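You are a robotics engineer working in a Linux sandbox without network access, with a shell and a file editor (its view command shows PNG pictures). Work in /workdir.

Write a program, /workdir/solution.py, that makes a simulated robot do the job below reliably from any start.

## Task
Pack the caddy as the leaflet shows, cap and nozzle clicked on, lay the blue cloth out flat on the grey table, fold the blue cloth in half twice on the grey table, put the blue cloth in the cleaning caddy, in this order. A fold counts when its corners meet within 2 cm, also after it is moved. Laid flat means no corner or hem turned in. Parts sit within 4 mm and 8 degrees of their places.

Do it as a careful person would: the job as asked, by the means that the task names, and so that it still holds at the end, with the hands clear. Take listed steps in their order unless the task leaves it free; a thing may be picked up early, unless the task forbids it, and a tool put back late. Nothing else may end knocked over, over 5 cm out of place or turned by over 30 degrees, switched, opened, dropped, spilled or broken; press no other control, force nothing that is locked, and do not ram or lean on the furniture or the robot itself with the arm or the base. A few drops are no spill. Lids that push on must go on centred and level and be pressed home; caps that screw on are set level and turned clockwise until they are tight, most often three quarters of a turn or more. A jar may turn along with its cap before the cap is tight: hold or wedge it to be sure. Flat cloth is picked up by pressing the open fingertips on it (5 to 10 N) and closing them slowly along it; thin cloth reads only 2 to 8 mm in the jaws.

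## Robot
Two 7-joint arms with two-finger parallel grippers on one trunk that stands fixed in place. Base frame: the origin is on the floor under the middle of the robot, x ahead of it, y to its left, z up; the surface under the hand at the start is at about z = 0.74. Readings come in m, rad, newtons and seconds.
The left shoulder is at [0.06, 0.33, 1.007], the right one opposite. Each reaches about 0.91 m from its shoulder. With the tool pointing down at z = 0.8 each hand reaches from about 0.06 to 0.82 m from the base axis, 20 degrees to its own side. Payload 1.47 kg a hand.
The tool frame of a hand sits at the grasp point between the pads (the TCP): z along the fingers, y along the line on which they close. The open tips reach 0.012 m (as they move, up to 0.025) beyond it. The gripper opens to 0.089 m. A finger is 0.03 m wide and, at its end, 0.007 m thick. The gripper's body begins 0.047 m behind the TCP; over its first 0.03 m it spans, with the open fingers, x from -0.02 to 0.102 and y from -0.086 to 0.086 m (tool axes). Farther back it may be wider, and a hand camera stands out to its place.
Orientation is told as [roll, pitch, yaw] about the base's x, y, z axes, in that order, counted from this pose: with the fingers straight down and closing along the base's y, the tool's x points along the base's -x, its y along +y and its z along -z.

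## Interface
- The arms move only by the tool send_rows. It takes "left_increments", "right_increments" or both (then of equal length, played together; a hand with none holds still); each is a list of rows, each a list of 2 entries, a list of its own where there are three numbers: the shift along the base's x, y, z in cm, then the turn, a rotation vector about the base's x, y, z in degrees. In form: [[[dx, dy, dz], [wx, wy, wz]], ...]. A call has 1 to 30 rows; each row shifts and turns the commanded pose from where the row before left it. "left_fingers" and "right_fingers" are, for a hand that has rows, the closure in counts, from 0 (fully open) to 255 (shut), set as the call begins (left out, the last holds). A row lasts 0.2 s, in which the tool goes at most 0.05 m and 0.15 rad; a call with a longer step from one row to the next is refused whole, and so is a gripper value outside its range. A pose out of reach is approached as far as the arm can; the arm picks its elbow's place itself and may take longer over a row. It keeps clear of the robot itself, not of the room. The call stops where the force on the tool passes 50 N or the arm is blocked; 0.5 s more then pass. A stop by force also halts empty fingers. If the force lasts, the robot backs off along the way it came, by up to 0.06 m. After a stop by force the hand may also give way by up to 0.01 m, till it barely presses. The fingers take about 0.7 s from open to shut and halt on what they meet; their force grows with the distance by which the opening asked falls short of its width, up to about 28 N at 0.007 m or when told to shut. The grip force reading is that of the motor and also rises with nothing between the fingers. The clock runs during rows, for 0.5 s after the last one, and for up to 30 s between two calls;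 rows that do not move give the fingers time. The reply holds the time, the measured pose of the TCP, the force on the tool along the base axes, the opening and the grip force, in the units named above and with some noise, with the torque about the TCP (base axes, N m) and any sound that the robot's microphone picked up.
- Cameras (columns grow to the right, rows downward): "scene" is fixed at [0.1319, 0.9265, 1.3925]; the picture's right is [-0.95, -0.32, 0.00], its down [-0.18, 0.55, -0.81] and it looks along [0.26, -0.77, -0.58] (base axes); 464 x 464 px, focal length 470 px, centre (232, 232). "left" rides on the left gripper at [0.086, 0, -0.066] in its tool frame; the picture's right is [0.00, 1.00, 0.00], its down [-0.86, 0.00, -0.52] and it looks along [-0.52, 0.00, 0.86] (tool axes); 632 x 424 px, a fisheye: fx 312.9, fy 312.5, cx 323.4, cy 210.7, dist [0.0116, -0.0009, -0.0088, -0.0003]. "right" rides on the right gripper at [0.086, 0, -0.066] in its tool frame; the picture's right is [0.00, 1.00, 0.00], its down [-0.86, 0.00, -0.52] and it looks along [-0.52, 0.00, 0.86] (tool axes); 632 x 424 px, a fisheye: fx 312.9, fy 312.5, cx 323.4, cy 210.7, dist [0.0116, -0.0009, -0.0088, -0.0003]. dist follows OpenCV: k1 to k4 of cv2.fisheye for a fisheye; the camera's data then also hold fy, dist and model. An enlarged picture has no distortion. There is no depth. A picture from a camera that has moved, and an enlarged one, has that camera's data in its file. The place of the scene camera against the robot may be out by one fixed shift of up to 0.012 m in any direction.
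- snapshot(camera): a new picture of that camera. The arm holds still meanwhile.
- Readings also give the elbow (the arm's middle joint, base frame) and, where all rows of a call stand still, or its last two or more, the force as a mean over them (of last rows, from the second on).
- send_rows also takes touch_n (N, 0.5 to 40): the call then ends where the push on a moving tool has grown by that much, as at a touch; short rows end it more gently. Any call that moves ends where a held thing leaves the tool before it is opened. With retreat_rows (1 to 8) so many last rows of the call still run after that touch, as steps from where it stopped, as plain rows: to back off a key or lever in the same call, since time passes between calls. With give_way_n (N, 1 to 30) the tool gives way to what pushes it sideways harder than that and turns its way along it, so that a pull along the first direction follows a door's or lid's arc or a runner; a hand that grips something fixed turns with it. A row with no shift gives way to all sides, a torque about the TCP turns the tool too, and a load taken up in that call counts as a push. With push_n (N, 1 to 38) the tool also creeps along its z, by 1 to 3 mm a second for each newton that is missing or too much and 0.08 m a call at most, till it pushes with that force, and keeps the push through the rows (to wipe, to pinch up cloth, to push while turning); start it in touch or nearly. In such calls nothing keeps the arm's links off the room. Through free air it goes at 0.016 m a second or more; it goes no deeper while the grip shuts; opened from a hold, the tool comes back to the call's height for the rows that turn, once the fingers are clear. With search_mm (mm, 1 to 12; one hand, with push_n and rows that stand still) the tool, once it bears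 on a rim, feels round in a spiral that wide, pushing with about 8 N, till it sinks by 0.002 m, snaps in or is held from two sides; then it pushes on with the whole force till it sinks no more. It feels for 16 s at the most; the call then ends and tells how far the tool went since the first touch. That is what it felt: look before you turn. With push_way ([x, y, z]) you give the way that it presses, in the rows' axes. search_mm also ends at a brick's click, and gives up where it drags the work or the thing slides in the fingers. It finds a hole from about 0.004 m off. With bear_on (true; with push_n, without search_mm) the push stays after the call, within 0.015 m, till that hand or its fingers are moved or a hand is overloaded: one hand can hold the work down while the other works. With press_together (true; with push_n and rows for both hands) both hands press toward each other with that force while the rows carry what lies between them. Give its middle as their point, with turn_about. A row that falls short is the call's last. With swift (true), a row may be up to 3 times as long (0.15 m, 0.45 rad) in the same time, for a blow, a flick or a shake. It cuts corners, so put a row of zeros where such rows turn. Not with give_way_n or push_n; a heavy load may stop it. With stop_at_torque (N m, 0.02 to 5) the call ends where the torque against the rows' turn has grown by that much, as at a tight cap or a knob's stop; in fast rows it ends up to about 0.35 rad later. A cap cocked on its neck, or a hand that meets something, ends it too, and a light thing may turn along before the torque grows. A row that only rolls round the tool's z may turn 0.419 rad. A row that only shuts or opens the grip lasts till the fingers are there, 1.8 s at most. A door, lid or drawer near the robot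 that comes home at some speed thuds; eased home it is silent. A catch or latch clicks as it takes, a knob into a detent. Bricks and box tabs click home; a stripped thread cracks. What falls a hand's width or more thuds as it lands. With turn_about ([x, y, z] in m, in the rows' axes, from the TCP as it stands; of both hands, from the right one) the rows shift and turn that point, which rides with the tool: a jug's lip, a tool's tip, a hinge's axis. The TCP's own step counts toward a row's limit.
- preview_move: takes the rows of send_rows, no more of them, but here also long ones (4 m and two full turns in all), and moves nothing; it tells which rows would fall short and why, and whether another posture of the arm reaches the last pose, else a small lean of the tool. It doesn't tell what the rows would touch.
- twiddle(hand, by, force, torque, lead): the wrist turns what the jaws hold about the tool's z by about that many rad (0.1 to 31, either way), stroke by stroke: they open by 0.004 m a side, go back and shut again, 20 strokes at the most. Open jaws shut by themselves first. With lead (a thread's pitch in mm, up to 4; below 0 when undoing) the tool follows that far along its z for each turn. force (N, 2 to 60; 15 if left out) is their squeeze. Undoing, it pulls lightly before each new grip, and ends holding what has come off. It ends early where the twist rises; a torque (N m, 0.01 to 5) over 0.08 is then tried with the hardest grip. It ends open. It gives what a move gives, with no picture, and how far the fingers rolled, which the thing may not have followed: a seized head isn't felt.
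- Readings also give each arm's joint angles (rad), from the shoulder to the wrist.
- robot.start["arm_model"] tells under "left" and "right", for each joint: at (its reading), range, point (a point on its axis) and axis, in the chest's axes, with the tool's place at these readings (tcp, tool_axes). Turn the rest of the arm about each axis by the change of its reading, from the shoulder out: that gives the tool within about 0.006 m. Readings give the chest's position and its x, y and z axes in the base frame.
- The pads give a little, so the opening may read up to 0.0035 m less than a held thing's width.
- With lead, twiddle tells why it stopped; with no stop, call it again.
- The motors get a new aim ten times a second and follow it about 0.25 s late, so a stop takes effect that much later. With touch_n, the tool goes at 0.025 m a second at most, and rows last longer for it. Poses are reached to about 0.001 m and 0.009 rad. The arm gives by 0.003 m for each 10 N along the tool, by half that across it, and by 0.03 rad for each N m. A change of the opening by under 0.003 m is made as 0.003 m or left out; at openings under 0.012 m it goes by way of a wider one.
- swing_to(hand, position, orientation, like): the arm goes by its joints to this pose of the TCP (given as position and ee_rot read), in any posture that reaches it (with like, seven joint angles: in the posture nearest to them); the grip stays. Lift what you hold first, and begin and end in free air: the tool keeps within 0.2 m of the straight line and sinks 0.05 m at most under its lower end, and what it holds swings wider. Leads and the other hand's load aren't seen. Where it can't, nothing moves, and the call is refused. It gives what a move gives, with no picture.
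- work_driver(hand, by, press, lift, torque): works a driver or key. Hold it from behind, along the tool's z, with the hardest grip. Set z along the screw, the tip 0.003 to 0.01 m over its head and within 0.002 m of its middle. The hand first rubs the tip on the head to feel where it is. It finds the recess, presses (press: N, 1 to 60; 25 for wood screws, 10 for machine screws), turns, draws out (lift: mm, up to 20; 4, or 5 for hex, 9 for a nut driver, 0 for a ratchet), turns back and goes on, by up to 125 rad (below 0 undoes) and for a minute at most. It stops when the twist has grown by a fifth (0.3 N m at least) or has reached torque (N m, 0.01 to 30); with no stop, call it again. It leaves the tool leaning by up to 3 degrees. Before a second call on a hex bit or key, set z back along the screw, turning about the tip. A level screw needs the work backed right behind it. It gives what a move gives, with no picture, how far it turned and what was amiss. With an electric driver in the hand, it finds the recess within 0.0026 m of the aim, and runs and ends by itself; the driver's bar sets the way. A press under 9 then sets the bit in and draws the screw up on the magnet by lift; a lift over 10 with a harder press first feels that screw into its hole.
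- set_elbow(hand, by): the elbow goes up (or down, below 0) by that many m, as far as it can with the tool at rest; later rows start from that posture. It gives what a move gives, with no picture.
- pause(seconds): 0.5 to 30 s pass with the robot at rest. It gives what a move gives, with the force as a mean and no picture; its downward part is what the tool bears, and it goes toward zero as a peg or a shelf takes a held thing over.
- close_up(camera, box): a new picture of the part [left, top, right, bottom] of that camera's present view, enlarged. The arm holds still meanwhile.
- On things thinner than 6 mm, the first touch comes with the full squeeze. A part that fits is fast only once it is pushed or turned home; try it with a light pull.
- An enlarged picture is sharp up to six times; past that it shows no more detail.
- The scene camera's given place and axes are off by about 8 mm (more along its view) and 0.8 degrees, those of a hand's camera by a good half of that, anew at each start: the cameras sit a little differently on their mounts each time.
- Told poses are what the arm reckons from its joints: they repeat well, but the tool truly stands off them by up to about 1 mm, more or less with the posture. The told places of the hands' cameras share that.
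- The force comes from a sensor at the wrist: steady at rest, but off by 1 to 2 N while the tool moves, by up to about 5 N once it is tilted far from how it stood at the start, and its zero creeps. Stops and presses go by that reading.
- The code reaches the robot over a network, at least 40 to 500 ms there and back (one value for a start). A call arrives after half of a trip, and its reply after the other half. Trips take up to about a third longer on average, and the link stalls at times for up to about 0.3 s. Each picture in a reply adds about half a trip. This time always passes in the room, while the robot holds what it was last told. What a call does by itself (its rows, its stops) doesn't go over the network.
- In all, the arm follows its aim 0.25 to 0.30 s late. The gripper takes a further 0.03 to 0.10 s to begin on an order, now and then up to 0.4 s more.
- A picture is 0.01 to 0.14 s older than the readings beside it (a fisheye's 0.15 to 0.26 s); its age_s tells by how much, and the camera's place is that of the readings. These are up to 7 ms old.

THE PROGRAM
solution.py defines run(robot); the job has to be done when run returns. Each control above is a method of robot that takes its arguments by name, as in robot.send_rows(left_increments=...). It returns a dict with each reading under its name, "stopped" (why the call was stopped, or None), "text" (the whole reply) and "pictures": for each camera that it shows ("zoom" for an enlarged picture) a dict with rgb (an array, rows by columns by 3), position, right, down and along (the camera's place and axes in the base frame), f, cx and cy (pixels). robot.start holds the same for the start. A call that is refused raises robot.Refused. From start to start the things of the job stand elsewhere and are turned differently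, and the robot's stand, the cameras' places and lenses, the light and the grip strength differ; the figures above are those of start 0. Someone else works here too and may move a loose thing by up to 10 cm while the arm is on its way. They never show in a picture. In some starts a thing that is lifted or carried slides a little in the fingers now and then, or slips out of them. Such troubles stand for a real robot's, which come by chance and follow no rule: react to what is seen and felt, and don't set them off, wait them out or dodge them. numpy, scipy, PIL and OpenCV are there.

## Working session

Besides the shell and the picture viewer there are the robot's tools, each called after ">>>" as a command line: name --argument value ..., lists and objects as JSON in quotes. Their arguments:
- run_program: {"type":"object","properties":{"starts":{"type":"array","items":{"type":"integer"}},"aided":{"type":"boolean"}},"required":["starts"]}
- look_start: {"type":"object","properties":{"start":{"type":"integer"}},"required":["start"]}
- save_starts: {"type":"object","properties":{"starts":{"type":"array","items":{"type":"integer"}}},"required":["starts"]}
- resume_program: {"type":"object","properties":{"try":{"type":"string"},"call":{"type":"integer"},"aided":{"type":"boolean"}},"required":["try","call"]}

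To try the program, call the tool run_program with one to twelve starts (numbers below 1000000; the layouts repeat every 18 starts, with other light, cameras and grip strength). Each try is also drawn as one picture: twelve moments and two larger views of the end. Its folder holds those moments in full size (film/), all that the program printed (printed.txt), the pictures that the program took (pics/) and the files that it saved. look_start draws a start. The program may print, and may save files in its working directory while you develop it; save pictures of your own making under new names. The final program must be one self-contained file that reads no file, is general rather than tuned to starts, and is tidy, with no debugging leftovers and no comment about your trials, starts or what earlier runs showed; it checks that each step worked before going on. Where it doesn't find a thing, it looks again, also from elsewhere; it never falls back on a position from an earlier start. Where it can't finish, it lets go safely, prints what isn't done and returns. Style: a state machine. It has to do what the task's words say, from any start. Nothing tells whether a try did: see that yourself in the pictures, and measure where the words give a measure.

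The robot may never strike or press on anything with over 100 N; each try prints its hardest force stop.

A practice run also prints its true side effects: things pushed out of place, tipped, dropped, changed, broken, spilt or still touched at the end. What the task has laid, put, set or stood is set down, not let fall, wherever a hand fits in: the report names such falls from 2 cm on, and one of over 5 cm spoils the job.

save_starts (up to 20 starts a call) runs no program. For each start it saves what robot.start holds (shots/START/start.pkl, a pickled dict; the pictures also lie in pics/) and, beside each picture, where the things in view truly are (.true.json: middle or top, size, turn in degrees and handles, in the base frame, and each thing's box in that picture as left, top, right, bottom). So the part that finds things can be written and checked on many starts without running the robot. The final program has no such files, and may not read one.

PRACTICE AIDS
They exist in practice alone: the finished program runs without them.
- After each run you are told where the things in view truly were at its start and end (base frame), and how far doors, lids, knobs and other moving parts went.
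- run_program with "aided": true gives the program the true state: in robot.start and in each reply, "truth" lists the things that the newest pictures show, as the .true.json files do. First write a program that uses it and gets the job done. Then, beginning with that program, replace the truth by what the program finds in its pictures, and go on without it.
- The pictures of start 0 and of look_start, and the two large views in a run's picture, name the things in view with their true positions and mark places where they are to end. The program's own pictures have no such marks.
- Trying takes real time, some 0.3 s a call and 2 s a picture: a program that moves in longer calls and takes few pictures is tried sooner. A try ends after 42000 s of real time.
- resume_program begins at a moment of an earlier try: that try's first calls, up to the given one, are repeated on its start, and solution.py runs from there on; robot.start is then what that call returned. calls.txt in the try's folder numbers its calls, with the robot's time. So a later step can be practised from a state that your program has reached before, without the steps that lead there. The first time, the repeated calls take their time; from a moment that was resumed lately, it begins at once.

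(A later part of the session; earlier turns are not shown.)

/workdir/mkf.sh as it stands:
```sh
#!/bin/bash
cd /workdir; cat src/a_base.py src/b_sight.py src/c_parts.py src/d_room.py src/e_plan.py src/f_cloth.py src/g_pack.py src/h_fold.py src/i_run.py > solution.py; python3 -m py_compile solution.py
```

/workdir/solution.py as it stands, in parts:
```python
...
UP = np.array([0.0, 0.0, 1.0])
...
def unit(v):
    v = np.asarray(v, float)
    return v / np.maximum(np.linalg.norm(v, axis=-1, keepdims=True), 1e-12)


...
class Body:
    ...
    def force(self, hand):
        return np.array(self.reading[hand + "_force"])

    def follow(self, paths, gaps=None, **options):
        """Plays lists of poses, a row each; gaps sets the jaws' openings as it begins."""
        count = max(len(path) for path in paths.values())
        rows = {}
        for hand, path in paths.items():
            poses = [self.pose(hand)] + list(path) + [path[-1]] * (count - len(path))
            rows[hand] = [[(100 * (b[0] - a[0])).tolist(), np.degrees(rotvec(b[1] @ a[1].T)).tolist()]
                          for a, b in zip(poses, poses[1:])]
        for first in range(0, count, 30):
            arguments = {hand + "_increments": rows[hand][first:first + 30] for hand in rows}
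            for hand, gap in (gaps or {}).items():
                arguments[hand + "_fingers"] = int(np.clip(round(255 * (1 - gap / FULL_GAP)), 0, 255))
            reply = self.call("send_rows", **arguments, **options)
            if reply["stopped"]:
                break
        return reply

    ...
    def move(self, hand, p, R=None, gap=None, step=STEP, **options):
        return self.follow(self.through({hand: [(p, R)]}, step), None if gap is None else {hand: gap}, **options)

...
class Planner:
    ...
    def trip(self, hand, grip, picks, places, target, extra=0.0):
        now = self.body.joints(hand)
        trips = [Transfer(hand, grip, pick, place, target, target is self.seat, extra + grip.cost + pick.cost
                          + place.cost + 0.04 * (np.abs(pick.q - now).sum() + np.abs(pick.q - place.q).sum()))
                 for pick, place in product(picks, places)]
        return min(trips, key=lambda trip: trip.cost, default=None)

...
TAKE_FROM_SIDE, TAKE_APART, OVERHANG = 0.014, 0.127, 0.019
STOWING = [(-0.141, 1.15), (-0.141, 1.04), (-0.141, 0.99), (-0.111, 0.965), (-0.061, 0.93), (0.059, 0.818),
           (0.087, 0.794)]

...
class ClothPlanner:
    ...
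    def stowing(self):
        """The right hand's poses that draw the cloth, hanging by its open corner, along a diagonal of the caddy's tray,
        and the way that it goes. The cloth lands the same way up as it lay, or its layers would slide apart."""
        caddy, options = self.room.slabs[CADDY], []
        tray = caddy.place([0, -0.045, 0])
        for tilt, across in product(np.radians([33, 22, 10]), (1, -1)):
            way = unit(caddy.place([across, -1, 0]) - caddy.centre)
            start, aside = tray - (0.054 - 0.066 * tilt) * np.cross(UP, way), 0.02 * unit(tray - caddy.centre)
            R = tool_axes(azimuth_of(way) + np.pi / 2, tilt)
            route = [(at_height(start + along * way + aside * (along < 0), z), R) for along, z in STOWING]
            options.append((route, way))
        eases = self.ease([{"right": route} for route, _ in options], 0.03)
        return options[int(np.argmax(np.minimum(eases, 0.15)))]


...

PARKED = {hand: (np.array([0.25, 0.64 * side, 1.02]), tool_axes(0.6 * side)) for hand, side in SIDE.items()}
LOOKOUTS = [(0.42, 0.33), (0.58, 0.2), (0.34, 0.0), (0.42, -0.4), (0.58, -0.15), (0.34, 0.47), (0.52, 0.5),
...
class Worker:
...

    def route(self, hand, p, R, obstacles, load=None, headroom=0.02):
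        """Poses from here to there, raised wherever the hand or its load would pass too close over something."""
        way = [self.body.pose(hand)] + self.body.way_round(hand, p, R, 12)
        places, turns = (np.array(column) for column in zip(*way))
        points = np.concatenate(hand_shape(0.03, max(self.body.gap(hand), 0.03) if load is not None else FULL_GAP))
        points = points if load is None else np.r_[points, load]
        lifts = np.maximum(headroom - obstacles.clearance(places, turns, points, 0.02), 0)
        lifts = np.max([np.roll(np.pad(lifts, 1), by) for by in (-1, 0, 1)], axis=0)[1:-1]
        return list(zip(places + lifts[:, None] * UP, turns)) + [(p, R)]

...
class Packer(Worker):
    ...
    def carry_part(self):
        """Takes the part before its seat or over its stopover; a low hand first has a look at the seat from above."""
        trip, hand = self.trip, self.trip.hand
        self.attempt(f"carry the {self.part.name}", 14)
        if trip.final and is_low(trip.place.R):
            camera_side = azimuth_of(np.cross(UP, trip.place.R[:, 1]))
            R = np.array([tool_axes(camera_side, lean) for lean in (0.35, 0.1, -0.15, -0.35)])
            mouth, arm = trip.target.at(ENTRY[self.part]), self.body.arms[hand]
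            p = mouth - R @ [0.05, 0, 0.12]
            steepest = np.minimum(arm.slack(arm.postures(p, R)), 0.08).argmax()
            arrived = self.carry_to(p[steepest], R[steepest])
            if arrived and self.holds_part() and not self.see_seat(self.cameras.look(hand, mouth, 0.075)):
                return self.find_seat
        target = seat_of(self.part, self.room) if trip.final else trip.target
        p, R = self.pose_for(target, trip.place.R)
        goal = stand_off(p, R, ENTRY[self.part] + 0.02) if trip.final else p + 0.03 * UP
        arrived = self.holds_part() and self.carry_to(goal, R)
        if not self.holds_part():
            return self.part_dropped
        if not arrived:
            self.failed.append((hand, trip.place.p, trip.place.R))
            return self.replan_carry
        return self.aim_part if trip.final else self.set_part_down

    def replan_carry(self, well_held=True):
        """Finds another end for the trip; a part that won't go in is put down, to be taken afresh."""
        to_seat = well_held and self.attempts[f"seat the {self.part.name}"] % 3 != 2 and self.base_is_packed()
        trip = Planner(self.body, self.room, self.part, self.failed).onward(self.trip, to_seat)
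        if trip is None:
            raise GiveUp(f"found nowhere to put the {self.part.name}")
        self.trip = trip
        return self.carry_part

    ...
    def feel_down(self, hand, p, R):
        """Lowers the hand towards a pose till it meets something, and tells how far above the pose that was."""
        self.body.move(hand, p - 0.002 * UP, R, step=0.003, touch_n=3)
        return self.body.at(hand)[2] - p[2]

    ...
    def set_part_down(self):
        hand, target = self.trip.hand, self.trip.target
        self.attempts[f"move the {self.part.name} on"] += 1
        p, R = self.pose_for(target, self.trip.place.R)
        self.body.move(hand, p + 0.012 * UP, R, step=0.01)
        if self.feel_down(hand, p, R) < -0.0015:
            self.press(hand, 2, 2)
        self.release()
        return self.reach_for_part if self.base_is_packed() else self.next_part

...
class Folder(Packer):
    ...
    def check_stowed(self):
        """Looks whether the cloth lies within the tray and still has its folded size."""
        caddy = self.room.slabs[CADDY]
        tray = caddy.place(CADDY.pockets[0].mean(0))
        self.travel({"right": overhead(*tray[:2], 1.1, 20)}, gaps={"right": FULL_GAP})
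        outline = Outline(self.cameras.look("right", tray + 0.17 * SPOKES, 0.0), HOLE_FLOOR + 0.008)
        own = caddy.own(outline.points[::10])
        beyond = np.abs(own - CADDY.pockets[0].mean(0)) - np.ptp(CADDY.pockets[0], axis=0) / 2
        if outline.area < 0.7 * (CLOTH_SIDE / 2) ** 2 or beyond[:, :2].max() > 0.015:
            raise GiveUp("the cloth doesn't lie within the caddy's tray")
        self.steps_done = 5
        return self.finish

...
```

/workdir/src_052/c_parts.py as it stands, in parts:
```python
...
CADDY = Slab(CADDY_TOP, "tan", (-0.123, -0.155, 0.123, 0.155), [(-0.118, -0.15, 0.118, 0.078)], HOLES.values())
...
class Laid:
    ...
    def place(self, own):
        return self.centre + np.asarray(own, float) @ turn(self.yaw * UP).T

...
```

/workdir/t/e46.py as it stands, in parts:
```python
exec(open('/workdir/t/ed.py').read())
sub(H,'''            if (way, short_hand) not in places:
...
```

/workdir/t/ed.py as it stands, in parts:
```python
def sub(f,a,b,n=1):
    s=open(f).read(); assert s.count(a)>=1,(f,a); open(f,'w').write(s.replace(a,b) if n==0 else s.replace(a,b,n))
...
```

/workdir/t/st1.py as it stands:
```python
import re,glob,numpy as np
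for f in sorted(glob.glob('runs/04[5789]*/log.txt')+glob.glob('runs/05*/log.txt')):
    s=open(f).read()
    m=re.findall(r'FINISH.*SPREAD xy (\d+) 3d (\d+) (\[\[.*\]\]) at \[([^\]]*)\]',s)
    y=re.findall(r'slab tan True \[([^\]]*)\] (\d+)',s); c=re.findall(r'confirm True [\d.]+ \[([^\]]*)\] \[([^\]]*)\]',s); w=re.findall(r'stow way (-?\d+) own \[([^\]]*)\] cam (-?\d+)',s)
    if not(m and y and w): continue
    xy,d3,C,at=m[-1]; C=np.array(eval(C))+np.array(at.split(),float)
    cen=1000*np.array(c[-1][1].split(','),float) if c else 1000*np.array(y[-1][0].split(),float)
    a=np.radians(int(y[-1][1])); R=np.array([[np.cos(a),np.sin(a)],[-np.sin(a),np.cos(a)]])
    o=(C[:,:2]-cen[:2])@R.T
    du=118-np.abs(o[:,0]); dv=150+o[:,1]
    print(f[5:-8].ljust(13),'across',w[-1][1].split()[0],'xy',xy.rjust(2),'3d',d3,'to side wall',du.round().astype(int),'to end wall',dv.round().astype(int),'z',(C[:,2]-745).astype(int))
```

```bash
cd /workdir && cat src/e_plan.py; cat t/ed.py; cat exp/full.py; cat mkp.sh; cat src/dev2.py | cut -c1-220
```

```text
# ---------------------------------------------------------------- how to carry a part

STAND_OFF = 0.065
ENTRY = {SPRAY: 0.024, BRUSH: 0.024, BLOWER: 0.024, CAP: 0.024, NOZZLE: 0.01}
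BASES = {CAP: (SPRAY, 0.083), NOZZLE: (BLOWER, 0.085)}


class Grip:
    """A way to hold a part: the angle of its top from the back of the hand towards the camera (degrees), the height
    on the part that lies between the pads, how far behind the tips and towards the camera that is (mm), and a cost."""

    def __init__(self, slant, height, depth, shift=0.0, cost=0.0):
        self.slant, self.cost = np.radians(slant), cost
        self.height, self.depth, self.shift = height / 1000, depth / 1000, shift / 1000

    def width(self, part):
        """The part's greatest width between the pads."""
        beyond = np.linspace(0, part.length, 50) - self.height
        behind = self.depth + beyond * np.cos(self.slant)
        between = (np.abs(self.shift + beyond * np.sin(self.slant)) < 0.015) & (behind > 0) & (behind < 0.038)
        return 2 * max(part.radius_at(self.height + by) for by in beyond[between])

    def poses(self, placed):
        """Tool poses all round the part that hold it so, with the jaws closing nearly level."""
        axis = placed.axis
        first = unit(np.cross(axis, UP if abs(axis[2]) < 0.95 else heading(0)))
        turns = np.arange(24)[:, None] * np.pi / 12
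        y = np.cos(turns) * first + np.sin(turns) * np.cross(axis, first)
        x = np.sin(self.slant) * axis + np.cos(self.slant) * np.cross(axis, y)
        R = np.dstack([x, y, np.cross(x, y)])
        R = R[(np.abs(y[:, 2]) < 0.3) & (R[:, 2, 2] < 0.2) & (x[:, 2] > -0.8)]
        return placed.at(self.height) - R @ [self.shift, 0, tip_length(self.width(placed.part)) - self.depth], R


GRIPS = {
    SPRAY: [Grip(0, 66, 11), Grip(40, 60, 15), Grip(70, 52, 11), Grip(90, 50, 15), Grip(-90, 50, 15)],
    BLOWER: [Grip(0, 50, 12), Grip(40, 50, 15), Grip(65, 50, 16), Grip(82.6, 50, 18), Grip(-82.6, 50, 18)],
    BRUSH: [Grip(38, 54, 12), Grip(50, 58, 14), Grip(65, 58, 14), Grip(72, 60, 4.5, cost=0.5), Grip(88, 60, 8.5),
            Grip(-88, 60, 8.5)],
    CAP: [Grip(0, 19, 11), Grip(35, 20, 7, cost=0.2), Grip(75, 19, 8.5), Grip(90, 17, 12), Grip(-90, 15, 12),
          Grip(160, 12, 9, -5), Grip(-110, 14, 7, -3), Grip(180, 13, 13), Grip(90, 28, 12, cost=0.4),
          Grip(90, 2, 12, cost=0.4), Grip(-90, 28, 12, cost=0.4), Grip(-90, 2, 12, cost=0.4)],
    NOZZLE: [Grip(-45, 13, 4.6, -10.4), Grip(100, 12, 6.5), Grip(-100, 12, 6.5), Grip(0, 12, 8),
             Grip(100, 0, 8.5, cost=0.3), Grip(-100, 0, 8.5, cost=0.3), Grip(-60, 11, 5.9, -11.6, 0.2),
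             Grip(100, 32, 3.2, cost=0.6), Grip(-100, 32, 3.2, cost=0.6)]}


@dataclass
class Hold:
    """A hand at a part: its pose, its joints, how wide it can open there, and what speaks against it."""
    p: np.ndarray
    R: np.ndarray
    q: np.ndarray
    opening: float
    cost: float


@dataclass
class Transfer:
    """One trip of a part: to its seat, or to a free spot where the other hand or another grip takes over."""
    hand: str
    grip: Grip
    pick: Hold
    place: Hold
    target: Placed
    final: bool
    cost: float


def seat_of(part, room):
    """Where the part belongs."""
    if part in BASES:
        base, height = room.parts[BASES[part][0]], BASES[part][1]
        return Placed(part, base.at(height + part.length / 2), base.axis)
    hole = room.slabs[CADDY].place([*HOLES[part][:2], 0])
    return Placed(part, at_height(hole, HOLE_FLOOR + part.length / 2), UP)


def stand_off(p, R, rise=0.0):
    return p - STAND_OFF * R[..., 2] + rise * UP


class Planner:
    """Finds the cheapest chain of one or two trips that brings a part to its seat."""

    def __init__(self, body, room, part, failed=()):
        self.body, self.part, self.failed = body, part, failed
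        self.heights = room.heights((part,), max(0.74, room.parts[part].centre[0] + 0.07))
        self.obstacles = Obstacles(self.heights)
        self.at_seat = Obstacles(room.heights(but=(part, BASES[part][0]))) if part in BASES else self.obstacles
        self.seat = seat_of(part, room)
        self.seats = {(hand, grip): self.holds(hand, grip, [self.seat], self.at_seat, ENTRY[part])[0]
                      for hand, grip in product(HANDS, GRIPS[part])}

    def holds(self, hand, grip, places, obstacles, rise=0.0):
        """For each place of the part, the ways in which that hand can hold it there."""
        poses = [grip.poses(placed) for placed in places]
        owner = np.repeat(np.arange(len(places)), [len(p) for p, _ in poses])
        p, R = (np.concatenate(column) for column in zip(*poses))
        arm, width, found = self.body.arms[hand], grip.width(self.part), [[] for _ in places]
        (fingers, rest), (wide, wide_rest) = (hand_shape(width, width + extra) for extra in (0.009, 0.02))
        wrists, opposite = p - 0.25 * R[..., 2], self.body.arms[other(hand)].shoulder
        keep = ((np.linalg.norm(wrists - arm.shoulder, axis=1) < 0.73) & (np.hypot(*(wrists - opposite).T[:2]) > 0.25)
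                & ((wrists[:, 0] > 0.17) | (np.abs(wrists[:, 1]) > 0.5)))
        p, R, owner = p[keep], R[keep], owner[keep]
        short = np.maximum(-obstacles.clearance(p, R, fingers, 0.0025), 0) / np.maximum(-R[:, 2, 2], 0.01)
        p = p - (short + 0.001 * (short > 0))[:, None] * R[..., 2]
        keep = (short < 0.55 * grip.depth - 0.001) & (obstacles.clearance(p, R, rest, 0.008) > 0.004)
        p, R, owner, short = p[keep], R[keep], owner[keep], short[keep]
        q, back = arm.postures(p, R), stand_off(p, R, rise)
        slack = np.minimum(arm.slack(q), arm.slack(arm.postures(back, R)))
        height = np.minimum(obstacles.arm_clearance(arm, q), obstacles.clearance(p, R, wide_rest, 0.02) + 0.01)
        roomy = (obstacles.clearance(p, R, wide, 0.008) > -0.0005) & (obstacles.clearance(p, R, wide_rest, 0.008) > 0)
        cost = (3 * np.clip(0.3 - slack, 0, 1) + 15 * np.clip(0.04 - height, 0, 0.04) + 0.5 * ~roomy
                + 0.2 * np.arccos(np.clip(-R[:, 2, 2], -1, 1)) + 1.5 * np.abs(R[:, 2, 1])
                + 2.5 * np.clip(0.45 - q[:, 5], 0, 0.4) + 2 * short / grip.depth)
        for other_hand, place, turned in self.failed:
            alike = (np.linalg.norm(p - place, axis=1) < 0.03) & ((R * turned).sum((1, 2)) > 2.8)
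            cost += 2.5 * alike * (other_hand == hand)
        for i in np.flatnonzero((slack > 0.03) & (obstacles.arm_clearance(arm, q) > 0)):
            found[owner[i]].append(Hold(p[i], R[i], q[i], width + (0.02 if roomy[i] else 0.009), cost[i]))
        return found

    def trip(self, hand, grip, picks, places, target, extra=0.0):
        now = self.body.joints(hand)
        trips = [Transfer(hand, grip, pick, place, target, target is self.seat, extra + grip.cost + pick.cost
                          + place.cost + 0.04 * (np.abs(pick.q - now).sum() + np.abs(pick.q - place.q).sum()))
                 for pick, place in product(picks, places)]
        return min(trips, key=lambda trip: trip.cost, default=None)

    def free_spots(self):
        """A few well spread places on the bare table between the arms, with a cost for being hemmed in."""
        x, y = GRID[..., 0], GRID[..., 1]
        room = CELL * cv2.distanceTransform(np.uint8((self.heights < TABLE + 0.002) & (x > NEAR_EDGE)), cv2.DIST_L2, 5)
        merit = np.minimum(room, 0.1) - 0.15 * np.abs(y) - 0.2 * np.clip(x - 0.5, 0, 1)
        merit[(room < self.part.length / 2 + 0.015) | (x < NEAR_EDGE + 0.065) | (np.abs(y) > 0.3)] = -1
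        spots = []
        while merit.max() > -1 and len(spots) < 10:
            cell = np.unravel_index(merit.argmax(), merit.shape)
            spots.append((GRID[cell], 6 * max(0.0, 0.09 - room[cell])))
            merit[np.linalg.norm(GRID - GRID[cell], axis=-1) < 0.06] = -1
        return spots

    def stopovers(self):
        """Ways to leave the part on the table, each with the cost of getting it from there to its seat."""
        tilts = [tilt for tilt in self.part.tilts if tilt < 3 and (tilt > 1 or self.part.radius > 0.013)]
        axes = [np.cos(tilt) * UP + np.sin(tilt) * heading(azimuth)
                for tilt in tilts for azimuth in (np.arange(12) * np.pi / 6 if tilt else (0.0,))]
        pairs = list(product(self.free_spots(), axes))
        places = [Placed(self.part, spot + self.part.rise(axis) * UP, axis) for (spot, _), axis in pairs]
        costs = np.full(len(places), np.inf)
        for (hand, grip), seats in self.seats.items():
            for i, picks in enumerate(self.holds(hand, grip, places, self.obstacles) if seats and places else ()):
                best = [min(holds, key=lambda hold: hold.cost) for holds in (picks, seats) if holds]
                if picks:
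                    onward = grip.cost + best[0].cost + best[1].cost + 0.04 * np.abs(best[0].q - best[1].q).sum()
                    costs[i] = min(costs[i], 0.6 + onward + pairs[i][0][1])
        return [(placed, cost) for placed, cost in zip(places, costs) if cost < np.inf]

    def plan(self, placed, patience):
        """The next trip for the part; the less patience is left, the more a stopover counts against it."""
        picks = {key: self.holds(*key, [placed], self.obstacles)[0] for key in self.seats}
        trips = [self.trip(*key, picks[key], self.seats[key], self.seat) for key in self.seats]
        if min((trip.cost for trip in trips if trip), default=np.inf) > 1.0:
            stopovers = self.stopovers()
            for key in (key for key in self.seats if picks[key] and stopovers):
                holds = self.holds(*key, [target for target, _ in stopovers], self.obstacles)
                trips += [self.trip(*key, picks[key], places, target, cost + 2.0 * (1 - patience))
                          for places, (target, cost) in zip(holds, stopovers)]
        return min((trip for trip in trips if trip), key=lambda trip: trip.cost, default=None)

    def onward(self, trip, to_seat):
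        """A new end for a trip whose part is in the hand already."""
        ends = [(self.seat, 0.0 if to_seat else 9.0, self.seats[trip.hand, trip.grip])]
        stopovers = self.stopovers()
        if stopovers:
            holds = self.holds(trip.hand, trip.grip, [target for target, _ in stopovers], self.obstacles)
            ends += [(*stopover, places) for stopover, places in zip(stopovers, holds)]
        here = replace(trip.pick, q=self.body.joints(trip.hand))
        trips = [self.trip(trip.hand, trip.grip, [here], places, target, cost) for target, cost, places in ends]
        return min((trip for trip in trips if trip), key=lambda trip: trip.cost, default=None)
def sub(f,a,b,n=1):
    s=open(f).read(); assert s.count(a)>=1,(f,a); open(f,'w').write(s.replace(a,b) if n==0 else s.replace(a,b,n))
def func(f,name,new):
    """replace a def (method or function) by new text"""
    import re
    s=open(f).read(); m=re.search(r'^( *)def %s\('%name,s,re.M); assert m,(f,name); ind=len(m.group(1)); lines=s[m.start():].split('\n'); k=1
    while k<len(lines) and (not lines[k].strip() or len(lines[k])-len(lines[k].lstrip())>ind): k+=1
    while not lines[k-1].strip(): k-=1
    open(f,'w').write(s[:m.start()]+new.strip('\n')+'\n'+'\n'.join(lines[k:]))
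A,B,C,D,E,F,G,H=['/workdir/src/'+n+'.py' for n in('a_base','b_sight','c_parts','d_room','e_plan','f_cloth','g_pack','h_fold')]
CLOTHLIM[:]=[5,340]
def experiment(robot):
    j=Folder(robot); drive2(j,j.look_round)
#!/bin/bash
cd /workdir; cat src/a_base.py src/b_*.py src/c_parts.py src/d_room.py src/e_*.py src/f_*.py src/g_*.py src/h_*.py src/i_run.py src/dev.py src/dev2.py "$@" 2>/dev/null > solution.py; python3 -m py_compile solution.py

# ---- dev wrappers
TN={SPRAY:'screen spray',BLOWER:'air blower',CAP:'spray cap',NOZZLE:'blower nozzle',BRUSH:'keyboard brush'}
def mm(v): return np.round(1000*np.asarray(v),1)
def err(p):
    t=truth(TN[p.part]) if p is not None else None
    if p is None: return 'None'
    return '%s s%.2f %s t%.1f'%(p.part.name,p.score,p.centre,np.degrees(p.tilt))+(' ERR%s T%d'%(mm(p.centre-t['centre']),t['tilt']) if t else '')
_VIEWS=[]
def wrap(cls,name,after):
    f=getattr(cls,name)
    def g(self,*a,**k):
        r=f(self,*a,**k); after(self,r,*a,**k); return r
    g.__name__=name; setattr(cls,name,g)
def hold(h): return 'az%d ln%d c%.2f o%d'%(np.degrees(azimuth_of(np.cross(UP,h.R[:,1])))%360,np.degrees(np.arctan2(h.R[2,0],-h.R[2,2])),h.cost,1000*h.opening)
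def trip(t): return 'NO PLAN' if t is None else '%s g%d/%d %.2f: %s > %s'%(t.hand,np.degrees(t.grip.slant),1000*t.grip.height,t.cost,hold(t.pick),hold(t.place))+(' FINAL' if t.final else ' @%.2f,%.2f'%tuple(t.target.cent
wrap(Packer,'plan',lambda s,r:say('      plan',trip(r)))
wrap(Packer,'see_part',lambda s,r,*a:say('      see',err(r)))
_sh=Packer.see_held
def _see_held(s,v):
    n=s.in_hand(); r=_sh(s,v); say('      held nominal',err(n),'| fit',err(r),'d_tool',mm((r.centre-n.centre)@v.tool[1]),'dang %.1f'%np.degrees(angle(r.axis,n.axis))); return r
Packer.see_held=_see_held
wrap(Packer,'press',lambda s,r,h,f,*a,**k:say('      press',f,k,'z %.4f'%s.body.at(h)[2],'F',s.body.force(h),'gap %.1f'%(1000*s.body.gap(h)),s.clicked,(truth(TN[s.part]) or {}).get('centre')))
wrap(Worker,'change_posture',lambda s,r,h,*a:say('      change_posture',h,s.body.at(h),s.body.joints(h)))
def _seat(s,r,v):
    t=truth('cleaning caddy'); l=s.room.slabs[CADDY]; line='      seat %s caddy s%.2f'%(r,l.score)
    if t and s.part in HOLES: line+=' hole ERR%s'%mm(l.place([*HOLES[s.part][:2],0])-Laid(CADDY,at_height(t['centre'],.769),np.radians(t['yaw'])).place([*HOLES[s.part][:2],0]))
    if s.part in BASES: line+=' base '+err(s.room.parts[BASES[s.part][0]])
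    say(line)
wrap(Packer,'see_seat',_seat)
wrap(Packer,'feel_down',lambda s,r,h,*a:say('      down %.1f'%(1000*r),'F',s.body.force(h)))
wrap(Packer,'is_seated',lambda s,r,p:say('      seated',r,err(p),'off',mm(p.centre-seat_of(p.part,s.room).centre)) if np.linalg.norm(p.centre-seat_of(p.part,s.room).centre)<.05 else None)
wrap(Worker,'see_slab',lambda s,r,slab,v:say('      slab',slab.colour,r,*([s.room.slabs[slab].centre,round(np.degrees(s.room.slabs[slab].yaw)),'%.2f'%s.room.slabs[slab].score] if r else [])))
wrap(Worker,'see_parts',lambda s,r,v:say('      parts',' | '.join(err(p) for k,p in s.room.parts.items() if k not in s.room.packed)))
wrap(Cameras,'calibrate',lambda s,r,h:say('      calib',h,mm(s.mounts[h][:3]),np.degrees(s.mounts[h][3:]).round(2),'met %.2f'%r[1],s.greys[h]))
def _travel(s,r,goals,*a,**k):
    for h,(p,R) in goals.items():
        if not r: say('      NOT ARRIVED',h,mm(s.body.at(h)-p),'q',s.body.joints(h),'want',s.body.arms[h].posture(p,R))
wrap(Worker,'travel',_travel)
def _look(s,v,h,*a,**k): _VIEWS.append((_N[0],h,v.tool,v.gap,s.mounts[h],s.greys[h],_LAST[0].get('truth')))
wrap(Cameras,'look',_look)
LIMIT=[480,70,4]
def drive(job,state):
    try:
        while state:
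            h=job.trip.hand if getattr(job,'trip',None) else 'left'; b=job.body
            say('#%d t=%.1f real=%.0f %s %s | %s %s gap %.1f'%(_N[0],b.reading['time_s'],time.time()-_T0,state.__name__.upper(),getattr(job.part,'name',''),h[0],b.at(h),1000*b.gap(h)))
            if b.reading['time_s']>LIMIT[0] or sum(job.attempts.values())>LIMIT[1] or any(v>LIMIT[2] for k,v in job.attempts.items() if k.startswith('find')): raise GiveUp('dev limit %s'%dict(job.attempts))
            state=state()
    except GiveUp as e: say('GIVEUP',e); print('GIVEUP',e)
    finally: pickle.dump(_VIEWS,open('views.pkl','wb'))
```

```bash
cd /workdir && grep -h "STOP" runs/*/log.txt | sed 's/.*STOP //; s/row [0-9]*/row N/; s/[0-9.]\+/N/g; s/(left hand)\|(right hand)/(H)/' | cut -c1-170 | sort | uniq -c | sort -rn | head -20; grep -h -A3 "SET_PART_DOWN" runs/04[5-9]*/log.txt | grep -o "down -\?[0-9.]*" | sort -k2 -n | tail -5
```

```text
    288 stopped in row N (H): the force on the tool changed by as much as was asked; the commanded pose now li
    288 stopped in row N (H): the force on the tool changed by as much as was asked; the commanded pose now l
    137 stopped in row N (H): the force on the tool changed by as much as was asked; the commanded pose now 
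     24 stopped in row N (H): the held thing left the tool; the commanded pose is now the measured one
     10 stopped in row N (H): it sank and bears again, or is held from two sides; the commanded pose is now th
     10 stopped in row N (H): it sank and bears again, or is held from two sides; the commanded pose is now t
      9 stopped in row N (H): the arm was blocked (arm near the other arm); the commanded pose is now the meas
      5 stopped in row N (H): the force on the tool passed its limit at N N (the readings are from after the
      3 stopped in row N (H): the force on the tool passed its limit at N N (the readings are from after the 
      3 stopped in row N (H): the arm was blocked (hand on something outside); the commanded pose is now the m
      2 stopped in row N (H): the arm was blocked; the commanded pose is now the measured one
      2 stopped in row N (H): the arm was blocked (hand on the other arm); the commanded pose is now the meas
      1 stopped in row N (H): the arm was blocked (hand on the other arm); the commanded pose is now the measu
      1 stopped in row N (H): the arm was blocked (hand on something outside); the commanded pose is now the 
down 1.2
down 1.2
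down 1.2
down 3.2
down 26.0
```

```bash
cd /workdir && cat > /tmp/e1.py <<'EOF'
exec(open('/workdir/t/ed.py').read())
sub(A,'''    def follow(self, paths, gaps=None, **options):''','''    def has_bumped(self, hand):
        """Whether the last move ended against something in the room."""
        stopped = self.reading["stopped"] or ""
        return np.linalg.norm(self.force(hand)) > 12 or "force" in stopped or "outside" in stopped

    def follow(self, paths, gaps=None, **options):''')
sub(G,'''    def route(self, hand, p, R, obstacles, load=None, headroom=0.02):
        """Poses from here to there, raised wherever the hand or its load would pass too close over something."""
''','''    def route(self, hand, p, R, obstacles, load):
        """Poses from here to there, raised wherever the hand would pass too close over something; a load gets more
        room, since it may swing down between the pads."""
''')
sub(G,'''        points = points if load is None else np.r_[points, load]
''','''        points, headroom = (points, 0.02) if load is None else (np.r_[points, load], LOAD_HEADROOM)
''')
sub(G,'''PARKED = {''','''LOAD_HEADROOM = 0.045
PARKED = {''')
sub(G,'''if trip.final else p + 0.03 * UP''','''if trip.final else p + LOAD_HEADROOM * UP''')
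sub(G,'''            self.failed.append((hand, trip.place.p, trip.place.R))
            return self.replan_carry
''','''            self.failed.append((hand, trip.place.p, trip.place.R))
            return self.replan_carry(well_held=not self.body.has_bumped(hand))
''')
sub(G,'''        """Finds another end for the trip; a part that won't go in is put down, to be taken afresh."""''',
'''        """Finds another end for the trip; a part that is badly held or won't go in is put down, to be taken afresh."""''')
sub(G,'''        self.body.move(hand, p + 0.012 * UP, R, step=0.01)
        if self.feel_down(hand, p, R) < -0.0015:
''','''        landed = self.body.move(hand, p + 0.012 * UP, R, step=0.005, touch_n=7)["stopped"]
        if not landed and self.feel_down(hand, p, R) < -0.0015:
''')
sub(F,'''STOWING = [(-0.141, 1.15), (-0.141, 1.04), (-0.141, 0.99), (-0.111, 0.965), (-0.061, 0.93), (0.059, 0.818),
           (0.087, 0.794)]''','''STOWING = [(-0.141, 1.15), (-0.141, 1.04), (-0.141, 0.99), (-0.111, 0.965), (-0.061, 0.93), (0.055, 0.818),
           (0.083, 0.794)]''')
sub(F,'''        tray = caddy.place([0, -0.045, 0])''','''        tray = caddy.place(CADDY.pockets[0].mean(0))''')
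sub(F,'''tray - (0.054 - 0.066 * tilt) * np.cross(UP, way), 0.02 * unit(tray - caddy.centre)''','''tray - (0.044 - 0.066 * tilt) * np.cross(UP, way), 0.027 * unit(tray - caddy.centre)''')
EOF
python3 /tmp/e1.py && grep -n "class Slab" -A22 src/c_parts.py && grep -n "def place" -B1 -A4 src/c_parts.py && ./mkf.sh && python3 t/dry.py; awk 'length>120' solution.py; grep -B6 -A3 "down 26.0" runs/04*/log.txt | cut -c1-200
```

```text
351:class Slab:
352-    """A flat wooden thing, in its own frame: its outline, its pockets, its round holes and its pegs."""
353-
354-    def __init__(self, top, colour, outline, pockets=(), holes=(), pegs=()):
355-        self.top, self.colour, self.outline = top, colour, self.corners(*outline)
356-        self.pockets, self.holes, self.pegs = [self.corners(*pocket) for pocket in pockets], holes, pegs
357-        points, outward = [], []
358-        for corners, way in [(self.outline, 1)] + [(pocket, -1) for pocket in self.pockets]:
359-            for a, b in zip(corners, np.roll(corners, -1, 0)):
360-                shares = np.linspace(0.05, 0.95, int(np.linalg.norm(b - a) / 0.012) + 4)
361-                points += list(a + shares[:, None] * (b - a))
362-                outward += [way * unit(np.cross(b - a, UP))] * len(shares)
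363-        for x, y, radius in holes if pockets else ():
364-            points += list([x, y, 0] + radius * SPOKES)
365-            outward += list(-SPOKES)
366-        self.edge_points, self.edge_outward = np.array(points), np.array(outward)
367-
368-    @staticmethod
369-    def corners(left, near, right, far):
370-        return np.array([[left, near, 0], [right, near, 0], [right, far, 0], [left, far, 0]])
371-
372-
373-SPOKES = np.array([heading(a) for a in np.arange(20) * np.pi / 10])
386-
387:    def place(self, own):
388-        return self.centre + np.asarray(own, float) @ turn(self.yaw * UP).T
389-
390-    def own(self, point):
391-        return (np.asarray(point, float) - self.centre) @ turn(self.yaw * UP)
undefined set()
self attrs set()
unused ['run'] []
runs/049_start29/log.txt-      see nozzle s0.73 [0.3324 0.2773 0.7639] t100.0 ERR[-1.6  0.3 -0.1] T100
runs/049_start29/log.txt-      plan right g100/12 1.38: az35 ln0 c0.00 o34 > az300 ln0 c0.00 o34 @0.50,0.14
runs/049_start29/log.txt-#116 t=264.6 real=388 GRASP_PART nozzle | r [0.3241 0.2707 0.8502] gap 88.5
runs/049_start29/log.txt-#119 t=271.4 real=394 CARRY_PART nozzle | r [0.323  0.2714 0.7852] gap 14.3
runs/049_start29/log.txt-#120 t=275.1 real=402 SET_PART_DOWN nozzle | r [0.4953 0.1519 0.7976] gap 14.8
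runs/049_start29/log.txt-   #122 send_rows STOP stopped in row 3 (right hand): the force on the tool changed by as much as was asked; the commanded pose now l
runs/049_start29/log.txt:      down 26.0 F [-0.4  0.4 -0.4]
runs/049_start29/log.txt-#124 t=280.1 real=409 REACH_FOR_PART nozzle | r [0.4956 0.1531 0.8677] gap 34.7
runs/049_start29/log.txt-      plan right g-45/13 0.79: az119 ln54 c0.19 o34 > az284 ln-44 c0.16 o34 FINAL
runs/049_start29/log.txt-      see nozzle s1.00 [0.5052 0.136  0.746 ] t100.0 ERR[-0.8 -1.  -0. ] T100
```

```bash
cd /workdir
./mkp.sh exp/c1.py exp/full.py
```

```text
(no output)
```

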